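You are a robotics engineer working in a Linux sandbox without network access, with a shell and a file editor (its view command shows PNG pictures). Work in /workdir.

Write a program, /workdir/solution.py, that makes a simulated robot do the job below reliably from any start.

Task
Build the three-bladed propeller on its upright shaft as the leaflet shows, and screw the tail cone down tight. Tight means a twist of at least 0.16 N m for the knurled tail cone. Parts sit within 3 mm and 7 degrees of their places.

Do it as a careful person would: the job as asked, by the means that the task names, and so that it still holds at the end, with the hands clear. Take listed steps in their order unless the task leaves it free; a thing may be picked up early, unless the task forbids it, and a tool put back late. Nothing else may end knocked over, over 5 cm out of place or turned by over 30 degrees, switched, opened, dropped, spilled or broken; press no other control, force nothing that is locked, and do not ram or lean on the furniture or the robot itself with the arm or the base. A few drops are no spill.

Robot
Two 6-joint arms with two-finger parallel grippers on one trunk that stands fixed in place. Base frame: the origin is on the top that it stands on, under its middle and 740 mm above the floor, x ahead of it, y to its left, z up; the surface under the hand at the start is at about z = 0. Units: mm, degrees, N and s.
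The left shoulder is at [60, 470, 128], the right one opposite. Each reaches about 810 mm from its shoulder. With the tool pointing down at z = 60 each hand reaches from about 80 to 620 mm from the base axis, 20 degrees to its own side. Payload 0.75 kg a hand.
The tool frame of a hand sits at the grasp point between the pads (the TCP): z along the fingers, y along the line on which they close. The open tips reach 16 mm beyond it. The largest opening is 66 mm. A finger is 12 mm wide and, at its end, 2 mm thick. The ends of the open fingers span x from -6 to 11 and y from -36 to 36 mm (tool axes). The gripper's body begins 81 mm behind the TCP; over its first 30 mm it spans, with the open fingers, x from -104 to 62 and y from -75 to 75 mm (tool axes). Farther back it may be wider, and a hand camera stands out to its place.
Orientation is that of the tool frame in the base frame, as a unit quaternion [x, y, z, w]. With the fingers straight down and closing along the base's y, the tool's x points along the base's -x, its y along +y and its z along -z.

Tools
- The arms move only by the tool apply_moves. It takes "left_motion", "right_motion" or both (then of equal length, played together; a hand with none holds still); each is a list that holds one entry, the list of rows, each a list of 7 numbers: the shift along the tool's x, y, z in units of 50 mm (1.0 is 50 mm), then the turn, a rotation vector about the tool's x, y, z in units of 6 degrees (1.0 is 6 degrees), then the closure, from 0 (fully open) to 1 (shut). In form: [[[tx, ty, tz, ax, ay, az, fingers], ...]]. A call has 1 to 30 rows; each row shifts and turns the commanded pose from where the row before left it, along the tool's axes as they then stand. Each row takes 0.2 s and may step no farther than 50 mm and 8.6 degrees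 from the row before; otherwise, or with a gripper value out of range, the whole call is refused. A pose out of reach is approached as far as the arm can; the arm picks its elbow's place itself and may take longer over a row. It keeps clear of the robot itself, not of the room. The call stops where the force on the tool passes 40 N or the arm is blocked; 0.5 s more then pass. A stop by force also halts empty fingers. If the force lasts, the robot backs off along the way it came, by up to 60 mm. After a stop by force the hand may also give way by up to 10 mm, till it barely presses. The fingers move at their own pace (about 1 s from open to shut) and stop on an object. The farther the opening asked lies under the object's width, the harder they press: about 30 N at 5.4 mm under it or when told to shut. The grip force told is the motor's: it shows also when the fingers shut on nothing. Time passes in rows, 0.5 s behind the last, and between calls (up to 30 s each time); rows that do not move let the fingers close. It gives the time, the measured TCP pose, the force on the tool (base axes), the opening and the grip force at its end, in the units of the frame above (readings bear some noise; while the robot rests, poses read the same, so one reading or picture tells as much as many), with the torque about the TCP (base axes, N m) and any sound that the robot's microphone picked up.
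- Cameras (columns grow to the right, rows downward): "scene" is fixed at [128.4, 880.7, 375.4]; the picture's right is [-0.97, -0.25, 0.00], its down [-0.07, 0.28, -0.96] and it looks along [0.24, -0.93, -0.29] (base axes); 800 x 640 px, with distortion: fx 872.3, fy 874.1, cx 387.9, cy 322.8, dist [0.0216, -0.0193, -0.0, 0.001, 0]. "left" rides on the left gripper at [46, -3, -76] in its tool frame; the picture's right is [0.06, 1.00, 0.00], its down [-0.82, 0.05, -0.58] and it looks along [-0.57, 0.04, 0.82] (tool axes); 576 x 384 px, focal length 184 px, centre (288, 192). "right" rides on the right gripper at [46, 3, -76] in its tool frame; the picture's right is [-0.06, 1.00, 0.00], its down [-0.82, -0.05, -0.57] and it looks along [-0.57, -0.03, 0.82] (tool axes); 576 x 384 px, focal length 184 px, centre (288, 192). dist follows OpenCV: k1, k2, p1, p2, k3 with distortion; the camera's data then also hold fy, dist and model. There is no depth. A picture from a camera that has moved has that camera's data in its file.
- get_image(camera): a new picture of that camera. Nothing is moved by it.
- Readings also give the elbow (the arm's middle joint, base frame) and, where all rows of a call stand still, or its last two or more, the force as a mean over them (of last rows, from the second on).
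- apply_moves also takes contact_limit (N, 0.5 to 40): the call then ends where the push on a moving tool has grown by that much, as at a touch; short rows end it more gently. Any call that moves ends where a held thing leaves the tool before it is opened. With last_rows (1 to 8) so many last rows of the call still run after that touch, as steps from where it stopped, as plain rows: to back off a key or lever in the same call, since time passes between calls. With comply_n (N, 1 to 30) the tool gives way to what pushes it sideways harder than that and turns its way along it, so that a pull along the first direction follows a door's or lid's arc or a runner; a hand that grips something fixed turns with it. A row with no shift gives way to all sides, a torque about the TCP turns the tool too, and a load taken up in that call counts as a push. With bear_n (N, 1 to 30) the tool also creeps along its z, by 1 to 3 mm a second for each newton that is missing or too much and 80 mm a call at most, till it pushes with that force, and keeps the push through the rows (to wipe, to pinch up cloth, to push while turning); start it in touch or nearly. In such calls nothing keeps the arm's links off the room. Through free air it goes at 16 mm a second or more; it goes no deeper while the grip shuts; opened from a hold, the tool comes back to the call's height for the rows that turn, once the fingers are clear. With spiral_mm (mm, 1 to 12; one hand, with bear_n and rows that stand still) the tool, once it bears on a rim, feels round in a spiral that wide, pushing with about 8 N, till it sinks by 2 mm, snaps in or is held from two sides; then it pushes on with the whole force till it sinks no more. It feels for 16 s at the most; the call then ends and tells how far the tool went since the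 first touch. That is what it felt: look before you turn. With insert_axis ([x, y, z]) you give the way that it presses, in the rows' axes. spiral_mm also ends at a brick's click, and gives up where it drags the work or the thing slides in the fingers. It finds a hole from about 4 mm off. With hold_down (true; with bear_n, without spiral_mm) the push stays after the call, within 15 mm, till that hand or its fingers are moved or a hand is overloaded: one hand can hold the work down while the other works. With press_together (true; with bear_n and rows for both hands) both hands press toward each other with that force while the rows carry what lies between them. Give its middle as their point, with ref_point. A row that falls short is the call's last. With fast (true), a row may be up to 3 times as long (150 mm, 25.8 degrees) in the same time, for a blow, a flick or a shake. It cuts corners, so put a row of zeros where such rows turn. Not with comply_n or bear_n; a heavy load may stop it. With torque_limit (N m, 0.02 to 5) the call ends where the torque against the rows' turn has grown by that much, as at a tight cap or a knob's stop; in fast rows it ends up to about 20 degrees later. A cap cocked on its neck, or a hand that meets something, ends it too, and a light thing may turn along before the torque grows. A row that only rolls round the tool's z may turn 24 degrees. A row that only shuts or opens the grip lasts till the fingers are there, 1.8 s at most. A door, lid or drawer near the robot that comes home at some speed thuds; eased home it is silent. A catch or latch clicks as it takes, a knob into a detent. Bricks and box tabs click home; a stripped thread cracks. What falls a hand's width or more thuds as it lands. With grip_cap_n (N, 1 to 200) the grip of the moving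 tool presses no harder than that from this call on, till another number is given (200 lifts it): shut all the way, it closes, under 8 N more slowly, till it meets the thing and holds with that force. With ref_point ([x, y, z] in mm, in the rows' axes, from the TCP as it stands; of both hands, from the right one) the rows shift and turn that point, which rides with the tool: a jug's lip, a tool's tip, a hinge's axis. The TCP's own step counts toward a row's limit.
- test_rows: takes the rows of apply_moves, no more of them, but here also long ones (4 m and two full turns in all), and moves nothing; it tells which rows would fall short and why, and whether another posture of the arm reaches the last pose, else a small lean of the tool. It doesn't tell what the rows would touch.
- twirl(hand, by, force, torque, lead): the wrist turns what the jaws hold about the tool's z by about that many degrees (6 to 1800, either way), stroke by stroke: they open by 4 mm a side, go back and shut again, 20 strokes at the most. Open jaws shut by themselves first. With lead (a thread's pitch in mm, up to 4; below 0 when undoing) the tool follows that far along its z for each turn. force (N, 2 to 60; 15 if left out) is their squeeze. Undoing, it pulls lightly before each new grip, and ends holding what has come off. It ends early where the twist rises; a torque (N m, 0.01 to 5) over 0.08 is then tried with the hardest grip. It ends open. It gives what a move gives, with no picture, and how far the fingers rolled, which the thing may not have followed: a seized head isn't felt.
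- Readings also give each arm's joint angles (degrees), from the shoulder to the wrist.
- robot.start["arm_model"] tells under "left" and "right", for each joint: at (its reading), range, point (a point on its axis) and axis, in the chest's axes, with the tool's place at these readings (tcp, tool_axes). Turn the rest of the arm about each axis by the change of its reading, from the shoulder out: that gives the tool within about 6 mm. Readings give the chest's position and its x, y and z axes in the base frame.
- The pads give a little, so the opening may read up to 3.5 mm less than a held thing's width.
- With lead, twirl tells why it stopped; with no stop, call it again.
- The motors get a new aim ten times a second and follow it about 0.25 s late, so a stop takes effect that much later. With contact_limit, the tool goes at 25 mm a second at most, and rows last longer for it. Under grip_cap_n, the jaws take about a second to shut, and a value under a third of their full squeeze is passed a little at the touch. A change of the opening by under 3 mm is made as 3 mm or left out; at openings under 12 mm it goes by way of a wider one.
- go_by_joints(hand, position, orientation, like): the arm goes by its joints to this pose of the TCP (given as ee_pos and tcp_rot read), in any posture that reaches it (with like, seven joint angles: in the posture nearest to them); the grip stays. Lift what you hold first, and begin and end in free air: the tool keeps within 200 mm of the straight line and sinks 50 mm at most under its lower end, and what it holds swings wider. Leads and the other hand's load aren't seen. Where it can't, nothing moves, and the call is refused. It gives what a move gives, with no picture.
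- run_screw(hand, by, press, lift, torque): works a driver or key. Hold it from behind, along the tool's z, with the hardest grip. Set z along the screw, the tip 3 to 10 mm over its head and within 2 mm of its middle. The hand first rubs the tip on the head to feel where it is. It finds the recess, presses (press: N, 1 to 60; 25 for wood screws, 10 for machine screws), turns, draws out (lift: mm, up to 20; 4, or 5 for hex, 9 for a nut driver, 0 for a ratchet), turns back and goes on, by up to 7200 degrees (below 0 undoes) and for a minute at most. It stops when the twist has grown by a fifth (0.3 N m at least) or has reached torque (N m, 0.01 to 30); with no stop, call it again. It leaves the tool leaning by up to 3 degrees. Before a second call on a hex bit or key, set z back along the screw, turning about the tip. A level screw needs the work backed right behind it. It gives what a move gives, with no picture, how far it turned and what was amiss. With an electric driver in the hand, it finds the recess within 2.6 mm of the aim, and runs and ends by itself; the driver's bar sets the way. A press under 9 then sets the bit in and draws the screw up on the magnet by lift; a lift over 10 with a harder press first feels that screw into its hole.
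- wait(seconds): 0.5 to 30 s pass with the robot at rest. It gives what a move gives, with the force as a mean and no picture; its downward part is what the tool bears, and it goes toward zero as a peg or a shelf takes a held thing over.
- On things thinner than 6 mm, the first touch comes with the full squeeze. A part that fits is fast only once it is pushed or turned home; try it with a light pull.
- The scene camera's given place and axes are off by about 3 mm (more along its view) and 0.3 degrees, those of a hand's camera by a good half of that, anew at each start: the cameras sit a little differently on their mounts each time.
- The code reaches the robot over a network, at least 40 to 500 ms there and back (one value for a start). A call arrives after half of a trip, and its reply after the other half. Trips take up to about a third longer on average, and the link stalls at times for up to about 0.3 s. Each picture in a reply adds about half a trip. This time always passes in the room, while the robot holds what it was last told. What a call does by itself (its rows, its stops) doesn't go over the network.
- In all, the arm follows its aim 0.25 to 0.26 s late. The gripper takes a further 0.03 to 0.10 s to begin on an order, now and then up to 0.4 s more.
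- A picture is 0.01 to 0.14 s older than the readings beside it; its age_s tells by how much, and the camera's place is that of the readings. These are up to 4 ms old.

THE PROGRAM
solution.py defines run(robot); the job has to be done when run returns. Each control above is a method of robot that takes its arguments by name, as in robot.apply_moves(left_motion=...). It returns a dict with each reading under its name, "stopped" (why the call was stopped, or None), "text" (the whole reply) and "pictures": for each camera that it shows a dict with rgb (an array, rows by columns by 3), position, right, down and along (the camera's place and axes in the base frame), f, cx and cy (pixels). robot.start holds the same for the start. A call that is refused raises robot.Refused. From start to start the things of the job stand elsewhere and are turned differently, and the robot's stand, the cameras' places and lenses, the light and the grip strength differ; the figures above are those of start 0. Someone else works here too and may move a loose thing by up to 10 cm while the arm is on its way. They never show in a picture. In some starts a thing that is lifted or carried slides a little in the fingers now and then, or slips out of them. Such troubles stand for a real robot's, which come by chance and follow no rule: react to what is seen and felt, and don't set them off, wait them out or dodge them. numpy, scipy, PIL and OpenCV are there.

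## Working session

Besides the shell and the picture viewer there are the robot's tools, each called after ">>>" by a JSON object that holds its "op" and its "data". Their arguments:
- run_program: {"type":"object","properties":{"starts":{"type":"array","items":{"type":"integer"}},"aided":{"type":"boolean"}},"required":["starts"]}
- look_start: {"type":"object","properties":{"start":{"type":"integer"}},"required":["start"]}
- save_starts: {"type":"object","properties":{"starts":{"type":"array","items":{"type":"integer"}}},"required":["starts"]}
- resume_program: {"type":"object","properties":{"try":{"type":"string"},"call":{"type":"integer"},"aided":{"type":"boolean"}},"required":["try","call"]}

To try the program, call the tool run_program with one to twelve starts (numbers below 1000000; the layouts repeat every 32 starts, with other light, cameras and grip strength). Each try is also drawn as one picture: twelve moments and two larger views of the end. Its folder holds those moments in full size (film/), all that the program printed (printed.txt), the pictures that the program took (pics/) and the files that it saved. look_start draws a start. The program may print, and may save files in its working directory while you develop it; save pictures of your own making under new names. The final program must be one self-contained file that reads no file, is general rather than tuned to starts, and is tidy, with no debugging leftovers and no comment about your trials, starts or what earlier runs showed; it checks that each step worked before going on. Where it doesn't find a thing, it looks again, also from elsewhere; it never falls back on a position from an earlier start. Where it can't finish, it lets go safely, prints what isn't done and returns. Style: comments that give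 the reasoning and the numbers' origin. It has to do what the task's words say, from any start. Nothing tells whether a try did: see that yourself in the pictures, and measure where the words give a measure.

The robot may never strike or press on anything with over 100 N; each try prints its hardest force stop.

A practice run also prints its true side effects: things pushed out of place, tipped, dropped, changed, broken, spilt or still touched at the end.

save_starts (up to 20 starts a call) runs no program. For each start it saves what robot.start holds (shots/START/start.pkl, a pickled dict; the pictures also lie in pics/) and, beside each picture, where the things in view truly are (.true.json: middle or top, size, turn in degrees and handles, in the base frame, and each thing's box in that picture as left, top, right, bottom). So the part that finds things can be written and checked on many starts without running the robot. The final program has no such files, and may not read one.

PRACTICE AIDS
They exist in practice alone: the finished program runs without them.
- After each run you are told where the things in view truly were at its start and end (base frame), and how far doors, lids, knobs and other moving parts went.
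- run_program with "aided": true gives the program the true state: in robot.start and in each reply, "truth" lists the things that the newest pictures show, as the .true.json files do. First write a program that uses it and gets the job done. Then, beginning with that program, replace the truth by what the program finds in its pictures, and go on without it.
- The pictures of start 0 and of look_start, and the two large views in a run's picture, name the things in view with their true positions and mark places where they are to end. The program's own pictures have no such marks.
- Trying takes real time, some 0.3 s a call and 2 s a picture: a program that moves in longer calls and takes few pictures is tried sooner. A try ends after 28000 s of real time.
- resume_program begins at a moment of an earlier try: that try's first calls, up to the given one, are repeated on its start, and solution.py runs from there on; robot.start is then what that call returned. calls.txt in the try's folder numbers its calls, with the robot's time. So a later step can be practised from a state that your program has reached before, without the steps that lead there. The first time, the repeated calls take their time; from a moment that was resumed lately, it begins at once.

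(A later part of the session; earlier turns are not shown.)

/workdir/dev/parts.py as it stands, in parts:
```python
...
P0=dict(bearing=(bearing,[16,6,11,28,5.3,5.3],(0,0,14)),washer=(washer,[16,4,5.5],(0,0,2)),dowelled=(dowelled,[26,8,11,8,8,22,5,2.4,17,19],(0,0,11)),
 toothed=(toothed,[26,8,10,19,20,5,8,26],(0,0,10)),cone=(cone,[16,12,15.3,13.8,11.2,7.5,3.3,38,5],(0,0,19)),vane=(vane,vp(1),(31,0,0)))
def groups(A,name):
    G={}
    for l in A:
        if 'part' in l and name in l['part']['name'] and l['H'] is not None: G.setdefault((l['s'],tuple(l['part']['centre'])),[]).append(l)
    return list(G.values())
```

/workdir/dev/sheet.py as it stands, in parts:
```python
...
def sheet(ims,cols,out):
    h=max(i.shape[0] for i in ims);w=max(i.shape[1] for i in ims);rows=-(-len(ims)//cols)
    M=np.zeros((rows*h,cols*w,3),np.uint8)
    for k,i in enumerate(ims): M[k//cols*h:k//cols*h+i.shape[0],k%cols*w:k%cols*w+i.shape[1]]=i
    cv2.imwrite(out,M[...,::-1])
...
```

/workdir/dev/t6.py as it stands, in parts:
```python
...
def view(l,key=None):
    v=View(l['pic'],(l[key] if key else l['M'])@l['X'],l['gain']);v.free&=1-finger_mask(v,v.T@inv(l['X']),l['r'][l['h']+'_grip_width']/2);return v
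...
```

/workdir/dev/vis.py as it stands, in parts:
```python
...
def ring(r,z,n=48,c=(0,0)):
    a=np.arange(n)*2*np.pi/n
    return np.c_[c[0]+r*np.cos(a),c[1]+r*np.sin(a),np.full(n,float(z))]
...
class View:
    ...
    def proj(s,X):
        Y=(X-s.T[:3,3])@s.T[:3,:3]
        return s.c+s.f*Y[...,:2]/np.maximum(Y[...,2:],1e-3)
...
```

```bash
cd /workdir; cut -c1-170 runs/008_start0/out.txt | tr -s ' '; echo; cut -c1-170 runs/008_start33/out.txt | tr -s ' ' | head -30
```

```text
down 5.8 [ 0.90 -0.70 4.30] q [-50.91 11.55 90.04 78.41] e [-0.02 -0.21 -0.54 0.12 0.36 -0.05] j [101.91 -0.25 -0.54 0.39] F [ 1.00 -1.00 6.00]
wait 6.9 [ 0.70 -0.10 3.40] q [-50.91 11.55 90.04 78.41] e [ 0.01 -0.29 -0.26 0.12 0.15 -0.02] j [101.91 -0.25 -0.34 0.19] F [ 2.00 -1.00 5.00]
wait 8.0 [ 0.60 0.00 3.10] q [-50.91 11.55 90.04 78.41] e [-0.03 -0.25 -0.26 0.20 0.20 -0.07] j [101.91 -0.15 -0.34 0.19] F [ 1.00 -0.00 5.00]
wait 9.1 [ 0.60 -0.40 2.50] q [-50.91 11.55 90.04 78.41] e [-0.06 -0.16 -0.26 0.20 0.11 -0.10] j [101.91 -0.15 -0.24 0.19] F [ 0.00 -1.00 4.00]
wait 10.2 [ 0.60 -0.40 2.20] q [-50.91 11.55 90.04 78.41] e [-0.06 -0.15 -0.21 0.20 0.06 -0.10] j [101.91 -0.15 -0.24 0.19] F [ 1.00 -1.00 4.00]
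wait5 15.8 [ 0.20 0.00 1.10] q [-50.91 11.55 90.04 78.41] e [-0.06 -0.11 -0.06 0.18 0.02 -0.10] j [101.91 -0.05 -0.14 0.09] F [-1.00 1.00 2.00]
still 16.6 [ 0.20 0.00 0.90] q [-50.91 11.55 90.04 78.41] e [-0.10 -0.05 -0.11 0.26 0.10 -0.15] j [101.91 -0.05 -0.14 0.09] F [-0.00 1.00 2.00]
still 17.4 [ 0.20 0.00 0.80] q [-50.91 11.55 90.04 78.41] e [-0.10 -0.04 -0.10 0.26 0.08 -0.15] j [101.91 -0.05 -0.04 0.09] F [-1.00 1.00 2.00]
still 18.2 [ 0.20 0.00 0.70] q [-50.91 11.55 90.04 78.41] e [-0.10 -0.04 -0.08 0.26 0.07 -0.15] j [101.91 -0.05 -0.04 0.09] F [-1.00 1.00 3.00]
still 19.0 [ 0.20 0.00 0.60] q [-50.91 11.55 90.04 78.41] e [-0.10 -0.04 -0.07 0.26 0.05 -0.15] j [101.91 -0.05 -0.04 0.09] F [-2.00 1.00 2.00]
still 19.8 [ 0.30 0.10 0.70] q [-50.91 11.55 90.04 78.41] e [-0.08 -0.04 -0.08 0.26 0.06 -0.13] j [101.91 -0.05 -0.04 0.09] F [-2.00 1.00 1.00]
still10 22.4 [ 0.30 0.10 0.40] q [-50.91 11.55 90.04 78.41] e [-0.08 -0.03 -0.03 0.26 0.01 -0.13] j [101.91 -0.05 -0.04 0.09] F [-2.00 2.00 2.00]
still10 25.0 [ 0.10 0.30 0.00] q [-50.91 11.55 90.04 78.41] e [-0.08 -0.07 0.10 0.26 -0.08 -0.14] j [101.91 0.05 -0.04 0.09] F [-0.00 1.00 1.00]
[1,0,0] 25.8 [-0.90 0.20 0.00] q [-50.80 11.67 89.87 78.46] e [-0.20 -0.17 0.24 0.26 -0.12 -0.25] j [101.80 -0.07 0.13 0.04] F [-6.00 6.00 -2.00]
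[1,0,0] 26.6 [-1.00 0.70 0.00] q [-50.69 11.79 89.70 78.51] e [-0.17 -0.26 0.36 0.26 -0.16 -0.33] j [101.59 -0.19 0.30 -0.01] F [-7.00 7.00 -3.00]
[1,0,0] 27.4 [-1.80 0.60 0.10] q [-50.58 11.91 89.54 78.55] e [-0.26 -0.34 0.46 0.26 -0.17 -0.43] j [101.38 -0.31 0.36 -0.05] F [-7.00 8.00 -3.00]
[1,0,0] 28.1 [-1.10 0.40 0.10] q [-50.48 12.03 89.37 78.60] e [-0.20 -0.23 0.30 0.26 -0.13 -0.37] j [101.18 -0.23 0.23 -0.00] F [-8.00 9.00 -5.00]
[1,0,0] 28.9 [-2.00 0.30 0.10] q [-50.37 12.15 89.20 78.65] e [-0.31 -0.32 0.44 0.26 -0.17 -0.47] j [101.07 -0.25 0.40 -0.05] F [-7.00 6.00 -4.00]
[1,0,0] 29.7 [-1.10 -0.10 0.70] q [-50.26 12.27 89.03 78.70] e [-0.25 -0.18 0.12 0.25 0.00 -0.41] j [100.76 -0.17 0.07 0.10] F [-9.00 10.00 -5.00]
[-1,0,0] 30.5 [ 0.10 -0.20 0.80] q [-50.37 12.15 89.20 78.65] e [-0.13 -0.03 -0.12 0.25 0.09 -0.29] j [100.87 -0.05 -0.10 0.15] F [-4.00 6.00 -1.00]
[-1,0,0] 31.3 [ 1.10 -0.20 0.80] q [-50.48 12.03 89.37 78.60] e [-0.02 0.09 -0.29 0.25 0.14 -0.18] j [100.98 0.17 -0.37 0.20] F [-2.00 3.00 -1.00]
[-1,0,0] 32.1 [ 1.80 -0.40 0.80] q [-50.58 11.91 89.54 78.55] e [ 0.04 0.21 -0.45 0.25 0.18 -0.13] j [101.08 0.29 -0.54 0.25] F [ 1.00 -0.00 1.00]
[-1,0,0] 32.9 [ 2.60 -0.30 0.40] q [-50.69 11.79 89.70 78.51] e [ 0.10 0.36 -0.58 0.33 0.26 -0.08] j [101.19 0.41 -0.60 0.29] F [ 4.00 -5.00 4.00]
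[-1,0,0] 33.7 [ 2.00 -0.20 -1.00] q [-50.80 11.67 89.87 78.46] e [ 0.09 0.48 -0.48 0.22 0.27 -0.07] j [101.50 0.53 -0.47 0.34] F [ 5.00 -6.00 4.00]
[-1,0,0] 34.5 [ 1.50 -0.40 -2.00] q [-50.91 11.55 90.04 78.41] e [ 0.03 0.59 -0.44 0.20 0.28 -0.13] j [101.81 0.65 -0.44 0.39] F [ 6.00 -7.00 3.00]
[-1,0,0] 35.3 [ 1.00 0.00 -3.20] q [-51.01 11.44 90.20 78.36] e [ 0.03 0.73 -0.40 0.17 0.42 -0.12] j [102.01 0.76 -0.40 0.34] F [ 6.00 -8.00 4.00]
[-1,0,0] 36.1 [ 1.90 0.10 -3.30] q [-51.12 11.32 90.37 78.32] e [ 0.13 0.83 -0.52 0.17 0.44 -0.01] j [102.12 0.78 -0.47 0.38] F [ 7.00 -7.00 3.00]
j0+0.1 36.9 [ 1.24 -0.35 -3.40] q [-51.02 11.32 90.37 78.32] e [ 0.02 0.82 -0.49 0.17 0.42 -0.02] j [102.02 0.78 -0.47 0.38] F [ 6.00 -7.00 2.00]
j0+0.1 37.7 [ 0.68 -0.70 -3.50] q [-50.92 11.32 90.37 78.32] e [-0.07 0.81 -0.45 0.17 0.39 -0.02] j [101.92 0.78 -0.47 0.38] F [ 2.00 -5.00 3.00]
j0+0.1 38.5 [ 0.73 -0.36 -3.50] q [-50.82 11.32 90.37 78.32] e [-0.03 0.76 -0.39 0.17 0.37 0.12] j [101.72 0.78 -0.37 0.38] F [ 4.00 -7.00 3.00]
j0+0.1 39.3 [ 0.67 -0.31 -3.60] q [-50.72 11.32 90.37 78.32] e [-0.04 0.75 -0.35 0.17 0.35 0.21] j [101.52 0.78 -0.37 0.38] F [ 4.00 -6.00 4.00]
j0+0.1 40.1 [ 0.92 -0.26 -4.00] q [-50.62 11.32 90.37 78.32] e [ 0.04 0.84 -0.40 0.08 0.38 0.29] j [101.22 0.78 -0.37 0.38] F [ 2.00 -3.00 1.00]
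j0+0.1 40.9 [ 0.86 -0.22 -4.00] q [-50.52 11.32 90.37 78.32] e [ 0.03 0.83 -0.38 0.08 0.37 0.39] j [101.02 0.78 -0.37 0.28] F [ 3.00 -3.00 1.00]
j0-0.1 41.7 [ 1.62 0.44 -3.80] q [-50.62 11.32 90.37 78.32] e [ 0.17 0.71 -0.25 0.10 0.20 0.30] j [101.12 0.78 -0.37 0.28] F [ 4.00 -5.00 4.00]
j0-0.1 42.5 [ 2.17 0.89 -3.80] q [-50.72 11.32 90.37 78.32] e [ 0.27 0.71 -0.25 0.10 0.20 0.19] j [101.22 0.78 -0.27 0.28] F [ 6.00 -6.00 4.00]
j0-0.1 43.3 [ 2.73 1.34 -4.00] q [-50.82 11.32 90.37 78.32] e [ 0.37 0.72 -0.23 0.10 0.17 0.19] j [101.32 0.78 -0.27 0.18] F [ 6.00 -7.00 4.00]
j0-0.1 44.1 [ 2.68 1.30 -4.10] q [-50.92 11.32 90.37 78.32] e [ 0.36 0.72 -0.21 0.10 0.15 0.08] j [101.52 0.78 -0.27 0.18] F [ 4.00 -4.00 2.00]
j0-0.1 44.9 [ 2.44 0.55 -4.40] q [-51.02 11.32 90.37 78.32] e [ 0.18 0.72 -0.15 0.28 -0.05 -0.01] j [101.92 0.78 -0.17 0.08] F [ 6.00 -9.00 3.00]
j0-0.1 45.7 [ 2.10 0.60 -4.50] q [-51.12 11.32 90.37 78.32] e [ 0.15 0.67 -0.07 0.28 -0.09 -0.02] j [102.12 0.78 -0.17 0.08] F [ 7.00 -8.00 4.00]
j0-0.1 46.5 [ 2.26 0.85 -4.60] q [-51.22 11.32 90.37 78.32] e [ 0.15 0.72 -0.11 0.35 -0.00 -0.02] j [102.22 0.68 -0.17 -0.02] F [ 7.00 -8.00 4.00]
j0-0.1 47.3 [ 1.72 0.60 -5.10] q [-51.32 11.32 90.37 78.32] e [ 0.12 0.76 -0.07 0.26 -0.01 -0.14] j [102.52 0.68 -0.07 -0.02] F [ 7.00 -9.00 3.00]
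j1+0.5 48.1 [ 1.31 0.54 -1.61] q [-51.32 11.82 90.37 78.32] e [ 0.02 0.21 0.02 0.35 -0.12 -0.25] j [102.62 0.18 0.03 -0.02] F [ 1.00 -2.00 2.00]
j1+0.5 48.9 [ 0.72 0.55 1.98] q [-51.32 12.32 90.37 78.32] e [ 0.04 -0.34 0.10 0.18 -0.16 -0.31] j [102.62 -0.32 0.03 -0.02] F [-4.00 4.00 -0.00]
j1+0.5 49.7 [ 0.65 0.44 2.97] q [-51.32 12.82 90.37 78.32] e [ 0.00 -0.44 0.04 0.22 -0.09 -0.36] j [102.62 -0.42 0.03 -0.02] F [-2.00 3.00 0.00]
j1+0.5 50.5 [ 0.70 0.40 3.36] q [-51.32 13.32 90.37 78.32] e [-0.01 -0.51 0.06 0.25 -0.13 -0.38] j [102.62 -0.52 0.03 -0.12] F [-0.00 1.00 2.00]
j1+0.5 51.3 [ 0.46 0.54 3.85] q [-51.32 13.82 90.37 78.32] e [ 0.00 -0.59 0.08 0.20 -0.09 -0.36] j [102.62 -0.52 0.03 -0.12] F [-0.00 0.00 4.00]
j1+0.5 52.1 [ 0.45 0.56 4.04] q [-51.32 14.32 90.37 78.32] e [ 0.02 -0.73 0.23 0.16 -0.29 -0.33] j [102.62 -0.62 0.03 -0.12] F [-1.00 1.00 2.00]
j1+0.5 52.9 [ 0.56 0.65 4.34] q [-51.32 14.82 90.37 78.32] e [ 0.03 -0.70 0.14 0.18 -0.15 -0.33] j [102.62 -0.62 0.13 -0.12] F [ 0.00 0.00 4.00]
j1-0.5 53.7 [ 0.15 1.06 0.34] q [-51.32 14.32 90.37 78.32] e [-0.00 -0.12 0.11 0.24 0.05 -0.26] j [102.62 -0.12 0.13 0.08] F [-8.00 10.00 -4.00]
j1-0.5 54.5 [ 0.16 0.94 -2.35] q [-51.32 13.82 90.37 78.32] e [ 0.03 0.39 -0.09 0.15 0.31 -0.32] j [102.62 0.38 -0.07 0.28] F [-8.00 8.00 -4.00]
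j1-0.5 55.3 [ 0.60 1.10 -5.74] q [-51.32 13.32 90.37 78.32] e [-0.03 0.87 -0.09 0.40 0.28 -0.43] j [102.62 0.88 -0.17 0.38] F [-2.00 3.00 -3.00]
j1-0.5 56.1 [ 0.35 0.64 -9.13] q [-51.32 12.82 90.37 78.32] e [-0.10 1.38 -0.15 0.40 0.33 -0.27] j [102.72 1.38 -0.17 0.38] F [ 2.00 -2.00 -3.00]
j1-0.5 57.0 [ 0.62 -0.15 -11.42] q [-51.32 12.32 90.37 78.32] e [-0.15 1.73 -0.20 0.43 0.21 -0.33] j [102.72 1.78 -0.17 0.18] F [ 5.00 -7.00 -3.00]
j1-0.5 57.8 [ 0.61 -0.16 -11.11] q [-51.32 11.82 90.37 78.32] e [-0.10 1.70 -0.21 0.33 0.25 -0.26] j [102.72 1.68 -0.17 0.18] F [ 5.00 -7.00 -2.00]
j1-0.5 58.6 [ 0.62 -0.10 -11.60] q [-51.32 11.32 90.37 78.32] e [-0.05 1.70 -0.11 0.22 0.15 -0.07] j [102.72 1.78 -0.17 0.18] F [ 4.00 -5.00 -3.00]
j1-0.5 59.4 [ 0.55 -0.26 -12.39] q [-51.32 10.82 90.37 78.32] e [-0.05 1.78 -0.08 0.18 0.12 -0.06] j [102.72 1.88 -0.17 0.18] F [ 3.00 -6.00 -4.00]
j2+0.4 60.2 [ 1.68 -1.47 -8.23] q [-51.32 10.82 90.77 78.32] e [-0.09 1.51 -0.51 0.29 0.19 -0.00] j [102.72 1.48 -0.57 0.18] F [ 8.00 -12.00 1.00]
j2+0.4 61.0 [ 1.82 -0.60 -7.98] q [-51.32 10.82 91.17 78.32] e [-0.06 1.36 -0.34 0.42 0.11 -0.12] j [102.72 1.38 -0.37 0.18] F [ 8.00 -11.00 2.00]
j2+0.4 61.8 [ 1.66 -0.33 -7.64] q [-51.32 10.82 91.57 78.32] e [ 0.01 1.29 -0.30 0.30 0.13 0.09] j [102.62 1.28 -0.37 0.18] F [ 8.00 -11.00 1.00]
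j2+0.4 62.6 [ 1.22 0.62 -8.52] q [-51.32 10.82 91.97 78.32] e [ 0.03 1.16 0.07 0.34 -0.09 0.10] j [102.62 1.08 0.13 -0.12] F [ 9.00 -12.00 2.00]
j2+0.4 63.4 [ 2.09 -0.73 -6.51] q [-51.32 10.82 92.37 78.32] e [ 0.00 1.11 -0.26 0.34 -0.11 0.07] j [102.62 1.08 -0.27 -0.12] F [ 7.00 -9.00 0.00]
j2+0.4 64.2 [ 2.36 -1.10 -6.02] q [-51.32 10.82 92.77 78.32] e [ 0.05 1.07 -0.30 0.23 -0.20 0.26] j [102.62 1.08 -0.37 -0.12] F [ 6.00 -9.00 1.00]
j2-0.4 65.0 [ 0.59 1.57 -7.71] q [-51.32 10.82 92.37 78.32] e [ 0.03 1.04 0.10 0.36 0.17 0.09] j [ 102.62 1.08 0.13 0.18] F [ 2.00 -3.00 -3.00]
j2-0.4 65.8 [-0.58 2.82 -9.52] q [-51.32 10.82 91.97 78.32] e [-0.03 1.01 0.49 0.45 0.13 0.01] j [ 102.62 1.08 0.53 0.18] F [ 1.00 0.00 -5.00]
j2-0.4 66.6 [-0.54 2.87 -9.44] q [-51.32 10.82 91.57 78.32] e [ 0.03 0.93 0.58 0.34 0.03 0.10] j [ 102.62 0.98 0.43 0.18] F [-1.00 3.00 -7.00]
j2-0.4 67.4 [-0.18 2.50 -9.08] q [-51.32 10.82 91.17 78.32] e [ 0.06 0.99 0.42 0.30 0.12 0.13] j [ 102.62 0.98 0.43 0.18] F [-2.00 3.00 -6.00]
j2-0.4 68.2 [-0.92 3.23 -9.93] q [-51.32 10.82 90.77 78.32] e [ 0.03 0.98 0.59 0.32 0.20 0.22] j [ 102.62 0.98 0.63 0.18] F [-2.00 2.00 -5.00]
j2-0.4 69.0 [-0.95 3.04 -9.89] q [-51.32 10.82 90.37 78.32] e [ 0.03 0.98 0.57 0.28 0.20 0.11] j [ 102.62 0.98 0.63 0.18] F [-2.00 2.00 -8.00]
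j2-0.4 69.8 [-0.87 3.04 -9.66] q [-51.32 10.82 89.97 78.32] e [ 0.09 0.90 0.62 0.17 0.13 0.20] j [ 102.62 0.98 0.53 0.18] F [-2.00 2.00 -6.00]
[0,0,-2] 70.6 [-0.17 2.14 -6.76] q [-51.32 10.89 90.25 77.95] e [ 0.08 0.90 0.06 0.19 0.53 0.18] j [ 102.62 0.91 0.05 0.55] F [-1.00 1.00 -3.00]
[0,0,-2] 71.4 [ 0.23 1.64 -4.56] q [-51.32 10.97 90.54 77.59] e [ 0.11 0.77 -0.19 0.13 0.66 0.22] j [102.62 0.73 -0.24 0.71] F [ 1.00 -2.00 -0.00]
[0,0,-2] 72.2 [ 1.03 1.14 -2.36] q [-51.32 11.04 90.82 77.23] e [ 0.09 0.60 -0.38 0.26 0.63 0.29] j [102.52 0.66 -0.52 0.77] F [ 4.00 -6.00 2.00]
[0,0,-2] 73.0 [ 1.93 0.24 -0.56] q [-51.32 11.12 91.10 76.88] e [ 0.09 0.55 -0.67 0.29 0.64 0.29] j [102.52 0.58 -0.70 0.72] F [ 6.00 -8.00 5.00]
[0,0,-2] 73.8 [ 1.63 0.44 -1.06] q [-51.32 11.21 91.38 76.52] e [ 0.08 0.51 -0.51 0.29 0.52 0.27] j [102.52 0.49 -0.48 0.58] F [ 6.00 -7.00 3.00]

down 5.5 [ 2.40 -1.50 7.00] q [-50.91 11.55 90.04 78.41] e [ 0.09 -0.28 -0.97 0.08 0.44 -0.04] j [101.81 -0.35 -0.94 0.39] F [ 1.00 -2.00 5.00]
wait 6.6 [ 2.30 -1.50 5.70] q [-50.91 11.55 90.04 78.41] e [ 0.08 -0.25 -0.76 0.08 0.20 -0.05] j [101.81 -0.25 -0.74 0.19] F [ 1.00 -1.00 5.00]
wait 7.7 [ 2.20 -1.40 5.30] q [-50.91 11.55 90.04 78.41] e [ 0.04 -0.20 -0.75 0.16 0.23 -0.11] j [101.81 -0.25 -0.64 0.19] F [ 1.00 -2.00 5.00]
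wait 8.8 [ 2.20 -1.40 4.90] q [-50.91 11.55 90.04 78.41] e [ 0.04 -0.19 -0.69 0.16 0.16 -0.11] j [101.81 -0.25 -0.64 0.19] F [-0.00 -1.00 5.00]
wait 9.9 [ 2.10 -1.30 4.60] q [-50.91 11.55 90.04 78.41] e [ 0.08 -0.15 -0.68 0.07 0.19 -0.05] j [101.71 -0.25 -0.54 0.09] F [-0.00 0.00 4.00]
wait5 15.6 [ 1.60 -0.60 3.10] q [-50.91 11.55 90.04 78.41] e [ 0.13 -0.21 -0.30 -0.02 -0.06 -0.09] j [101.71 -0.15 -0.44 0.09] F [-0.00 1.00 3.00]
still 16.4 [ 1.60 -0.60 2.90] q [-50.91 11.55 90.04 78.41] e [ 0.05 -0.20 -0.29 0.14 -0.07 -0.21] j [101.71 -0.15 -0.44 0.09] F [ 0.00 1.00 2.00]
still 17.2 [ 1.60 -0.50 2.80] q [-50.91 11.55 90.04 78.41] e [ 0.06 -0.21 -0.25 0.14 -0.09 -0.20] j [101.71 -0.15 -0.44 0.09] F [-1.00 0.00 2.00]
still 18.2 [ 1.60 -0.50 2.60] q [-50.91 11.55 90.04 78.41] e [ 0.06 -0.20 -0.23 0.14 -0.13 -0.20] j [101.71 -0.15 -0.44 0.09] F [-0.00 1.00 2.00]
still 19.0 [ 1.70 -0.80 2.90] q [-50.91 11.55 90.04 78.41] e [ 0.05 -0.15 -0.35 0.14 -0.05 -0.21] j [101.71 -0.15 -0.44 0.09] F [-0.00 1.00 2.00]
still 19.8 [ 1.70 -0.70 2.80] q [-50.91 11.55 90.04 78.41] e [ 0.05 -0.17 -0.31 0.14 -0.08 -0.20] j [101.71 -0.05 -0.34 0.09] F [-1.00 0.00 1.00]
still10 22.4 [ 1.60 -0.70 2.40] q [-50.91 11.55 90.04 78.41] e [ 0.05 -0.06 -0.39 0.13 0.05 -0.20] j [101.71 -0.05 -0.34 0.09] F [-1.00 2.00 -0.00]
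still10 25.1 [ 1.70 -0.70 1.90] q [-50.91 11.55 90.04 78.41] e [ 0.06 -0.03 -0.33 0.13 -0.04 -0.19] j [101.71 -0.05 -0.34 -0.01] F [-1.00 2.00 2.00]
[1,0,0] 25.9 [ 0.70 -0.60 1.80] q [-50.80 11.67 89.87 78.46] e [-0.04 -0.16 -0.13 0.13 -0.11 -0.29] j [101.60 -0.17 -0.17 -0.06] F [-2.00 2.00 1.00]
[1,0,0] 26.7 [-0.20 -0.70 1.80] q [-50.69 11.79 89.70 78.51] e [-0.14 -0.25 -0.00 0.12 -0.15 -0.28] j [101.49 -0.29 -0.00 -0.11] F [-8.00 8.00 -4.00]
[1,0,0] 27.5 [-0.80 -0.20 1.70] q [-50.58 11.91 89.54 78.55] e [-0.16 -0.39 0.22 0.12 -0.22 -0.30] j [101.28 -0.31 0.06 -0.05] F [-9.00 10.00 -4.00]
[1,0,0] 28.3 [-1.60 -0.30 1.90] q [-50.48 12.03 89.37 78.60] e [-0.26 -0.48 0.30 0.12 -0.22 -0.39] j [101.18 -0.43 0.23 -0.10] F [-8.00 10.00 -3.00]
[1,0,0] 29.1 [-1.00 0.50 1.80] q [-50.37 12.15 89.20 78.65] e [-0.08 -0.47 0.31 0.03 -0.16 -0.20] j [100.87 -0.45 0.30 -0.15] F [-9.00 11.00 -4.00]
[1,0,0] 30.0 [-1.80 0.40 2.00] q [-50.26 12.27 89.03 78.70] e [-0.21 -0.61 0.47 0.12 -0.26 -0.35] j [100.76 -0.47 0.37 -0.20] F [-10.00 10.00 -5.00]
[-1,0,0] 30.8 [-0.60 0.30 2.10] q [-50.37 12.15 89.20 78.65] e [-0.10 -0.45 0.23 0.12 -0.17 -0.23] j [100.87 -0.35 0.20 -0.15] F [-9.00 10.00 -4.00]
[-1,0,0] 31.6 [ 0.40 0.20 2.20] q [-50.48 12.03 89.37 78.60] e [ 0.00 -0.32 0.03 0.12 -0.10 -0.14] j [100.98 -0.23 -0.07 -0.00] F [-1.00 3.00 -1.00]
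[-1,0,0] 32.5 [ 1.40 0.20 2.20] q [-50.58 11.91 89.54 78.55] e [ 0.11 -0.20 -0.14 0.12 -0.05 -0.03] j [101.08 -0.11 -0.24 0.05] F [-0.00 1.00 0.00]
[-1,0,0] 33.3 [ 1.70 -0.60 1.80] q [-50.69 11.79 89.70 78.51] e [ 0.07 -0.04 -0.30 0.12 -0.06 -0.07] j [101.29 0.01 -0.40 0.09] F [ 4.00 -3.00 3.00]
[-1,0,0] 34.1 [ 1.90 -1.20 1.70] q [-50.80 11.67 89.87 78.46] e [ 0.04 0.08 -0.44 0.12 -0.03 -0.10] j [101.50 0.13 -0.47 0.04] F [ 5.00 -5.00 5.00]
[-1,0,0] 34.9 [ 2.20 -0.80 0.90] q [-50.91 11.55 90.04 78.41] e [ 0.12 0.19 -0.44 0.11 0.02 -0.02] j [101.71 0.25 -0.54 0.09] F [ 6.00 -5.00 4.00]
[-1,0,0] 35.8 [ 2.40 -0.80 0.10] q [-51.01 11.44 90.20 78.36] e [ 0.15 0.35 -0.51 0.09 0.09 0.01] j [101.81 0.36 -0.50 0.14] F [ 6.00 -6.00 4.00]
[-1,0,0] 36.6 [ 2.50 -0.40 -0.80] q [-51.12 11.32 90.37 78.32] e [ 0.20 0.44 -0.46 0.07 0.11 0.07] j [102.02 0.48 -0.47 0.18] F [ 7.00 -8.00 4.00]
j0+0.1 37.4 [ 1.34 -0.75 -1.50] q [-51.02 11.32 90.37 78.32] e [ 0.05 0.49 -0.39 0.06 0.15 0.03] j [102.02 0.48 -0.37 0.08] F [ 4.00 -5.00 2.00]
j0+0.1 38.2 [ 0.78 -1.10 -1.60] q [-50.92 11.32 90.37 78.32] e [-0.04 0.48 -0.36 0.06 0.13 0.04] j [101.92 0.48 -0.27 0.08] F [ 3.00 -5.00 1.00]
j0+0.1 39.0 [ 0.13 -1.46 -1.60] q [-50.82 11.32 90.37 78.32] e [-0.14 0.45 -0.32 0.06 0.12 0.03] j [101.72 0.48 -0.27 0.08] F [ 2.00 -5.00 1.00]
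```

```bash
cd /workdir
cd dev; cat > t15.py <<'E'
from parts import *
A=pickle.load(open('A.pkl','rb'));C={k:[] for k in('brass','cone','wood','green')}
def sil(v,m,T):
    M=np.zeros(v.L.shape,np.uint8)
    for P in m.solids+([np.vstack(m.curves)[::3]] if len(m.curves) else []): cv2.fillConvexPoly(M,cv2.convexHull(v.proj(xf(T,P)).round().astype(np.int32)),1)
    return M
for name in ('bearing','dowelled','toothed','vane','cone'):
    p,Ts=pickle.load(open(f'S_{name}.pkl','rb'));m=P0[name][0](p)[0][0]
    for Ls,T in zip(groups(A,name),Ts):
        for l in Ls:
            v=view(l,'W');M=sil(v,m,T);F=np.dstack([v.u,v.b,l['pic']['rgb'].max(2)])
            C['cone' if name=='cone' else 'brass'].append(F[(cv2.erode(M,np.ones((5,5)))>0)&(v.free>0)])
            ringm=(cv2.dilate(M,np.ones((41,41)))>0)&(cv2.dilate(M,np.ones((5,5)))==0)&(v.free>0);y,x=np.nonzero(ringm);P=v.onz(np.c_[x,y],12)-l['B'][:3,3]
            on=(abs(P[:,0])<122)&(abs(P[:,1])<267);off=(abs(P[:,0])>135)|(abs(P[:,1])>280)
            C['wood'].append(F[y[on],x[on]]);C['green'].append(F[y[off],x[off]])
ims=[]
for lo,hi in ((0,90),(90,235),(235,256)):
  for k,c in C.items():
    c=np.concatenate(c);c=c[(c[:,2]>=lo)&(c[:,2]<hi)];H=np.histogram2d(c[:,1],c[:,0],[np.linspace(-1.6,.4,201),np.linspace(-.5,.8,131)])[0][::-1]
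    im=cv2.applyColorMap((np.log1p(H)/np.log1p(H.max())*255).astype(np.uint8),cv2.COLORMAP_INFERNO)[...,::-1];im=cv2.resize(im,None,fx=2,fy=2,interpolation=0)
    im[::40]=im[::40]//2+60;im[:,20::40]=im[:,20::40]//2+60;im[80]=255;im[:,100]=255;ims.append(lab(im,'%s %d n=%d'%(k,lo,len(c))))
sheet(ims,4,'/workdir/pics/col.png')
E
python3 t15.py
```

```text
(no output)
```

View /workdir/pics/col.png

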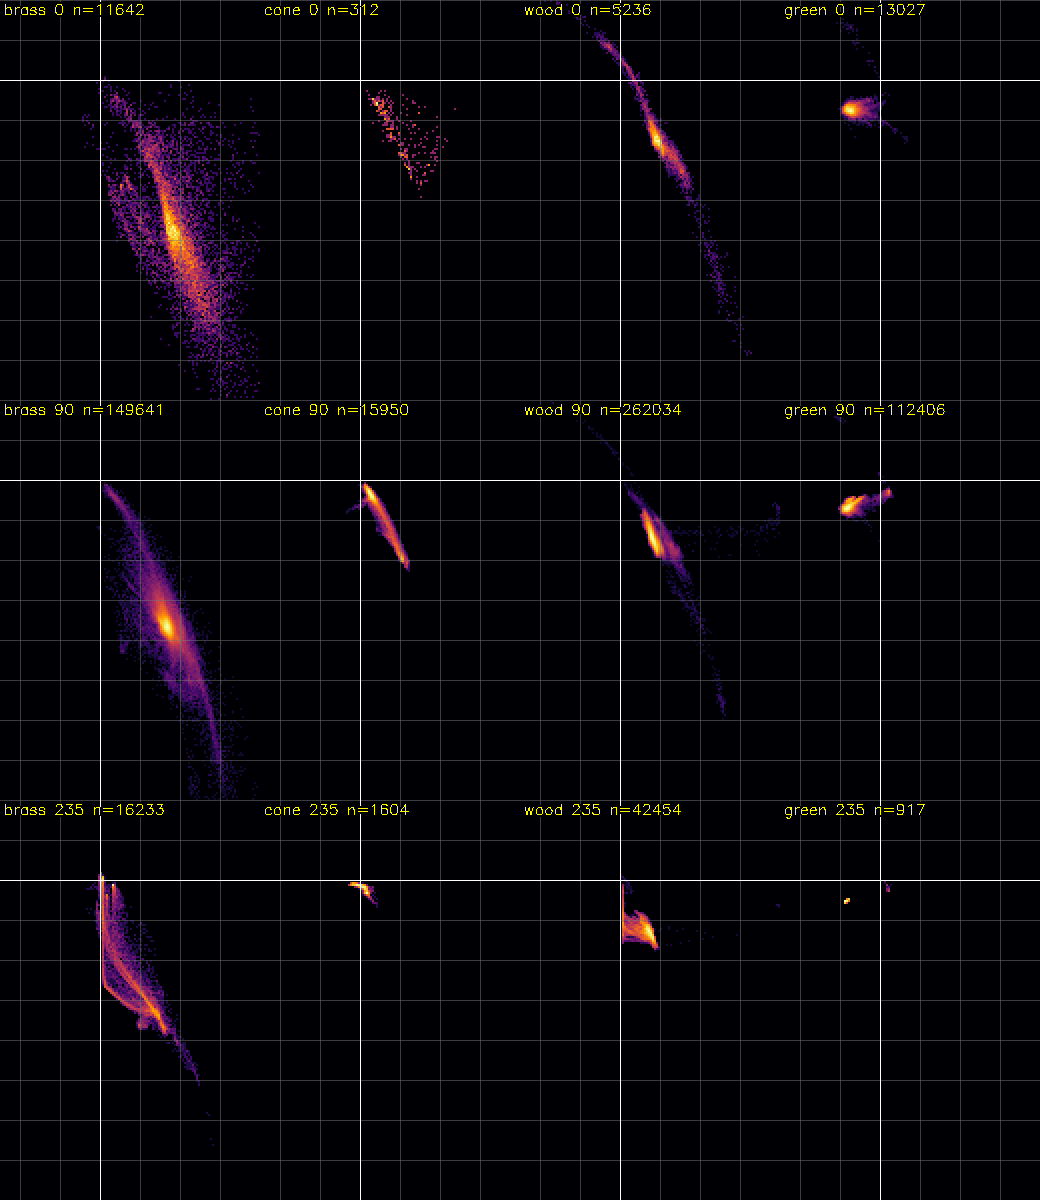

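```bash
cd /workdir/dev; cat > t16.py <<'E'
from parts import *
s=pickle.load(open('../shots/0/start.pkl','rb'))
for h in SH:
    m=s['arm_model'][h];print(h,[(j['range']) for j in (m['joints'] if 'joints' in m else m)])
print({k:v for k,v in s['pictures']['left'].items() if k!='rgb'})
A=pickle.load(open('A.pkl','rb'))
import json,glob
ims=[]
for st in (5,26,9,24):
    s=pickle.load(open(f'../shots/{st}/start.pkl','rb'));p=s['pictures']['scene'];v=View(p);im=v.rgb.copy()
    J=json.load(open(glob.glob(f'../shots/{st}/pics/*scene.true.json')[0]));J=J if isinstance(J,list) else J['things']
    def dots(P,c):
        for q in v.proj(P): cv2.circle(im,tuple(q.round().astype(int)),1,c,-1)
    for t in J:
        if 'leaflet' in t['name']:
            T=T_(Rz((t['yaw']+90)*D),[*t['centre'][:2],0]);P=np.array([[-96.5,-210,0],[-96.5,210,0],[-96.5+134,210,265],[-96.5+134,-210,265]])
            dots(xf(T,np.vstack([np.linspace(P[i-1],P[i],40) for i in range(4)])),(255,0,0))
    for r,z in ((75,0),(75,40),(55,100),(45,200),(45,300)): dots(ring(r,z),(255,255,0))
    for h in SH:
        for r,z in ((100,0),(60,70),(60,170)): dots(ring(r,z,48,SH[h][:2]),(0,255,255))
    ims.append(im)
sheet(ims,2,'/workdir/pics/a.png')
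p,Ts=pickle.load(open('S_vane.pkl','rb'))
for T in Ts: print(Rot.from_matrix(T[:3,:3]).as_euler('ZYX',degrees=True),T[:3,3])
for n in('cone','bearing'):
  for T in pickle.load(open(f'S_{n}.pkl','rb'))[1]: print(n,np.arccos(T[2,2])/D,T[:3,3])
E
python3 t16.py
```

```text
Traceback (most recent call last):
  File "/workdir/dev/t16.py", line 4, in <module>
    m=s['arm_model'][h];print(h,[(j['range']) for j in (m['joints'] if 'joints' in m else m)])
                                  ~^^^^^^^^^
TypeError: string indices must be integers, not 'str'
```

View /workdir/pics/a.png

```text
The path /workdir/pics/a.png does not exist. Please provide a valid path.
```

```bash
cd /workdir/dev; sed -i "s/    m=s\['arm_model'\]\[h\];print.*/    print(h,s['arm_model'][h])/" t16.py; python3 t16.py
```

```text
left {'at': [36.17, -9.45, 0.0, 77.52, -0.04, 112.48, 36.11], 'range': [[-175.0, 175.0], [-104.0, 70.0], [0.0, 0.0], [2.0, 178.0], [-175.0, 175.0], [-105.0, 126.0], [-175.0, 175.0]], 'point': [[60.0, 470.0, -48.0], [60.0, 470.0, 0.0], [60.0, 470.0, 0.0], [67.6, 464.4, 305.7], [217.4, 354.9, 380.5], [292.3, 300.2, 417.8], [291.5, 300.8, 313.1]], 'axis': [[0.0, 0.0, -1.0], [0.5901, 0.8073, 0.0], [0.0, 0.0, 0.0], [0.5901, 0.8073, 0.0], [-0.7489, 0.5474, -0.3736], [0.5899, 0.8074, 0.0006], [0.0073, -0.0061, 1.0]], 'slides': [False, False, False, False, False, False, False], 'tcp': [290.9, 301.4, 218.1], 'tool_axes': [[-1.0, -0.0001, 0.0065], [-0.0001, 1.0, 0.0061], [-0.0065, 0.0061, -1.0]]}
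right {'at': [55.52, 40.58, 0.0, 27.07, 0.13, 113.21, 55.42], 'range': [[-175.0, 175.0], [-104.0, 70.0], [0.0, 0.0], [2.0, 178.0], [-175.0, 175.0], [-105.0, 126.0], [-175.0, 175.0]], 'point': [[60.0, -470.0, -48.0], [60.0, -470.0, 0.0], [60.0, -470.0, 0.0], [196.1, -271.8, 189.1], [300.8, -119.4, 265.2], [353.2, -43.1, 303.2], [352.1, -44.3, 198.5]], 'axis': [[0.0, 0.0, 1.0], [-0.8243, 0.5661, 0.0], [0.0, 0.0, 0.0], [-0.8243, 0.5661, 0.0], [0.5236, 0.7624, 0.3803], [-0.8248, 0.5654, 0.002], [-0.0101, -0.0112, -0.9999]], 'slides': [False, False, False, False, False, False, False], 'tcp': [351.2, -45.4, 103.5], 'tool_axes': [[-1.0, -0.0018, 0.0094], [-0.0019, 0.9999, -0.0112], [-0.0093, -0.0112, -0.9999]]}
{'position': array([ 245.50,  298.20,  421.80]), 'right': array([-0.06,  1.00,  0.01]), 'down': array([ 0.82,  0.05,  0.57]), 'along': array([ 0.57,  0.04, -0.82]), 'f': 183.8, 'cx': 288.0, 'cy': 192.0, 'age_s': 0.024}
[ 75.80   1.48 -49.47] [ 198.32 -183.82   10.85]
[-89.94   9.14 -15.70] [ 448.13 -121.22   22.66]
[-89.91   5.53   1.45] [ 343.06 -117.20   32.78]
[173.85  18.01  -9.31] [ 180.06  107.51   21.62]
[-90.05   5.13   0.86] [ 373.21 -217.15   32.37]
[-25.16   9.03 -16.46] [ 103.68 -171.46   11.09]
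[-38.38  -5.10 -26.27] [ 192.78 -219.49   10.17]
[-52.28   8.80 -15.68] [ 323.28 -180.01   22.24]
[-106.64    0.64  -48.49] [ 494.31 -137.81   10.02]
cone 105.47294345032857 [446.28 -65.59  31.21]
cone 106.44481956469855 [ 369.66 -179.43   32.14]
cone 105.01605144714789 [ 430.02  273.14   31.20]
cone 106.58984782738433 [ 423.87  144.86   31.96]
bearing 103.14542209825235 [ 196.66  268.89   17.19]
bearing 29.481384276760966 [ 258.12  201.98    8.33]
bearing 0.0 [ 349.14  304.95   12.00]
bearing 0.0 [ 395.95  208.08   12.00]
```

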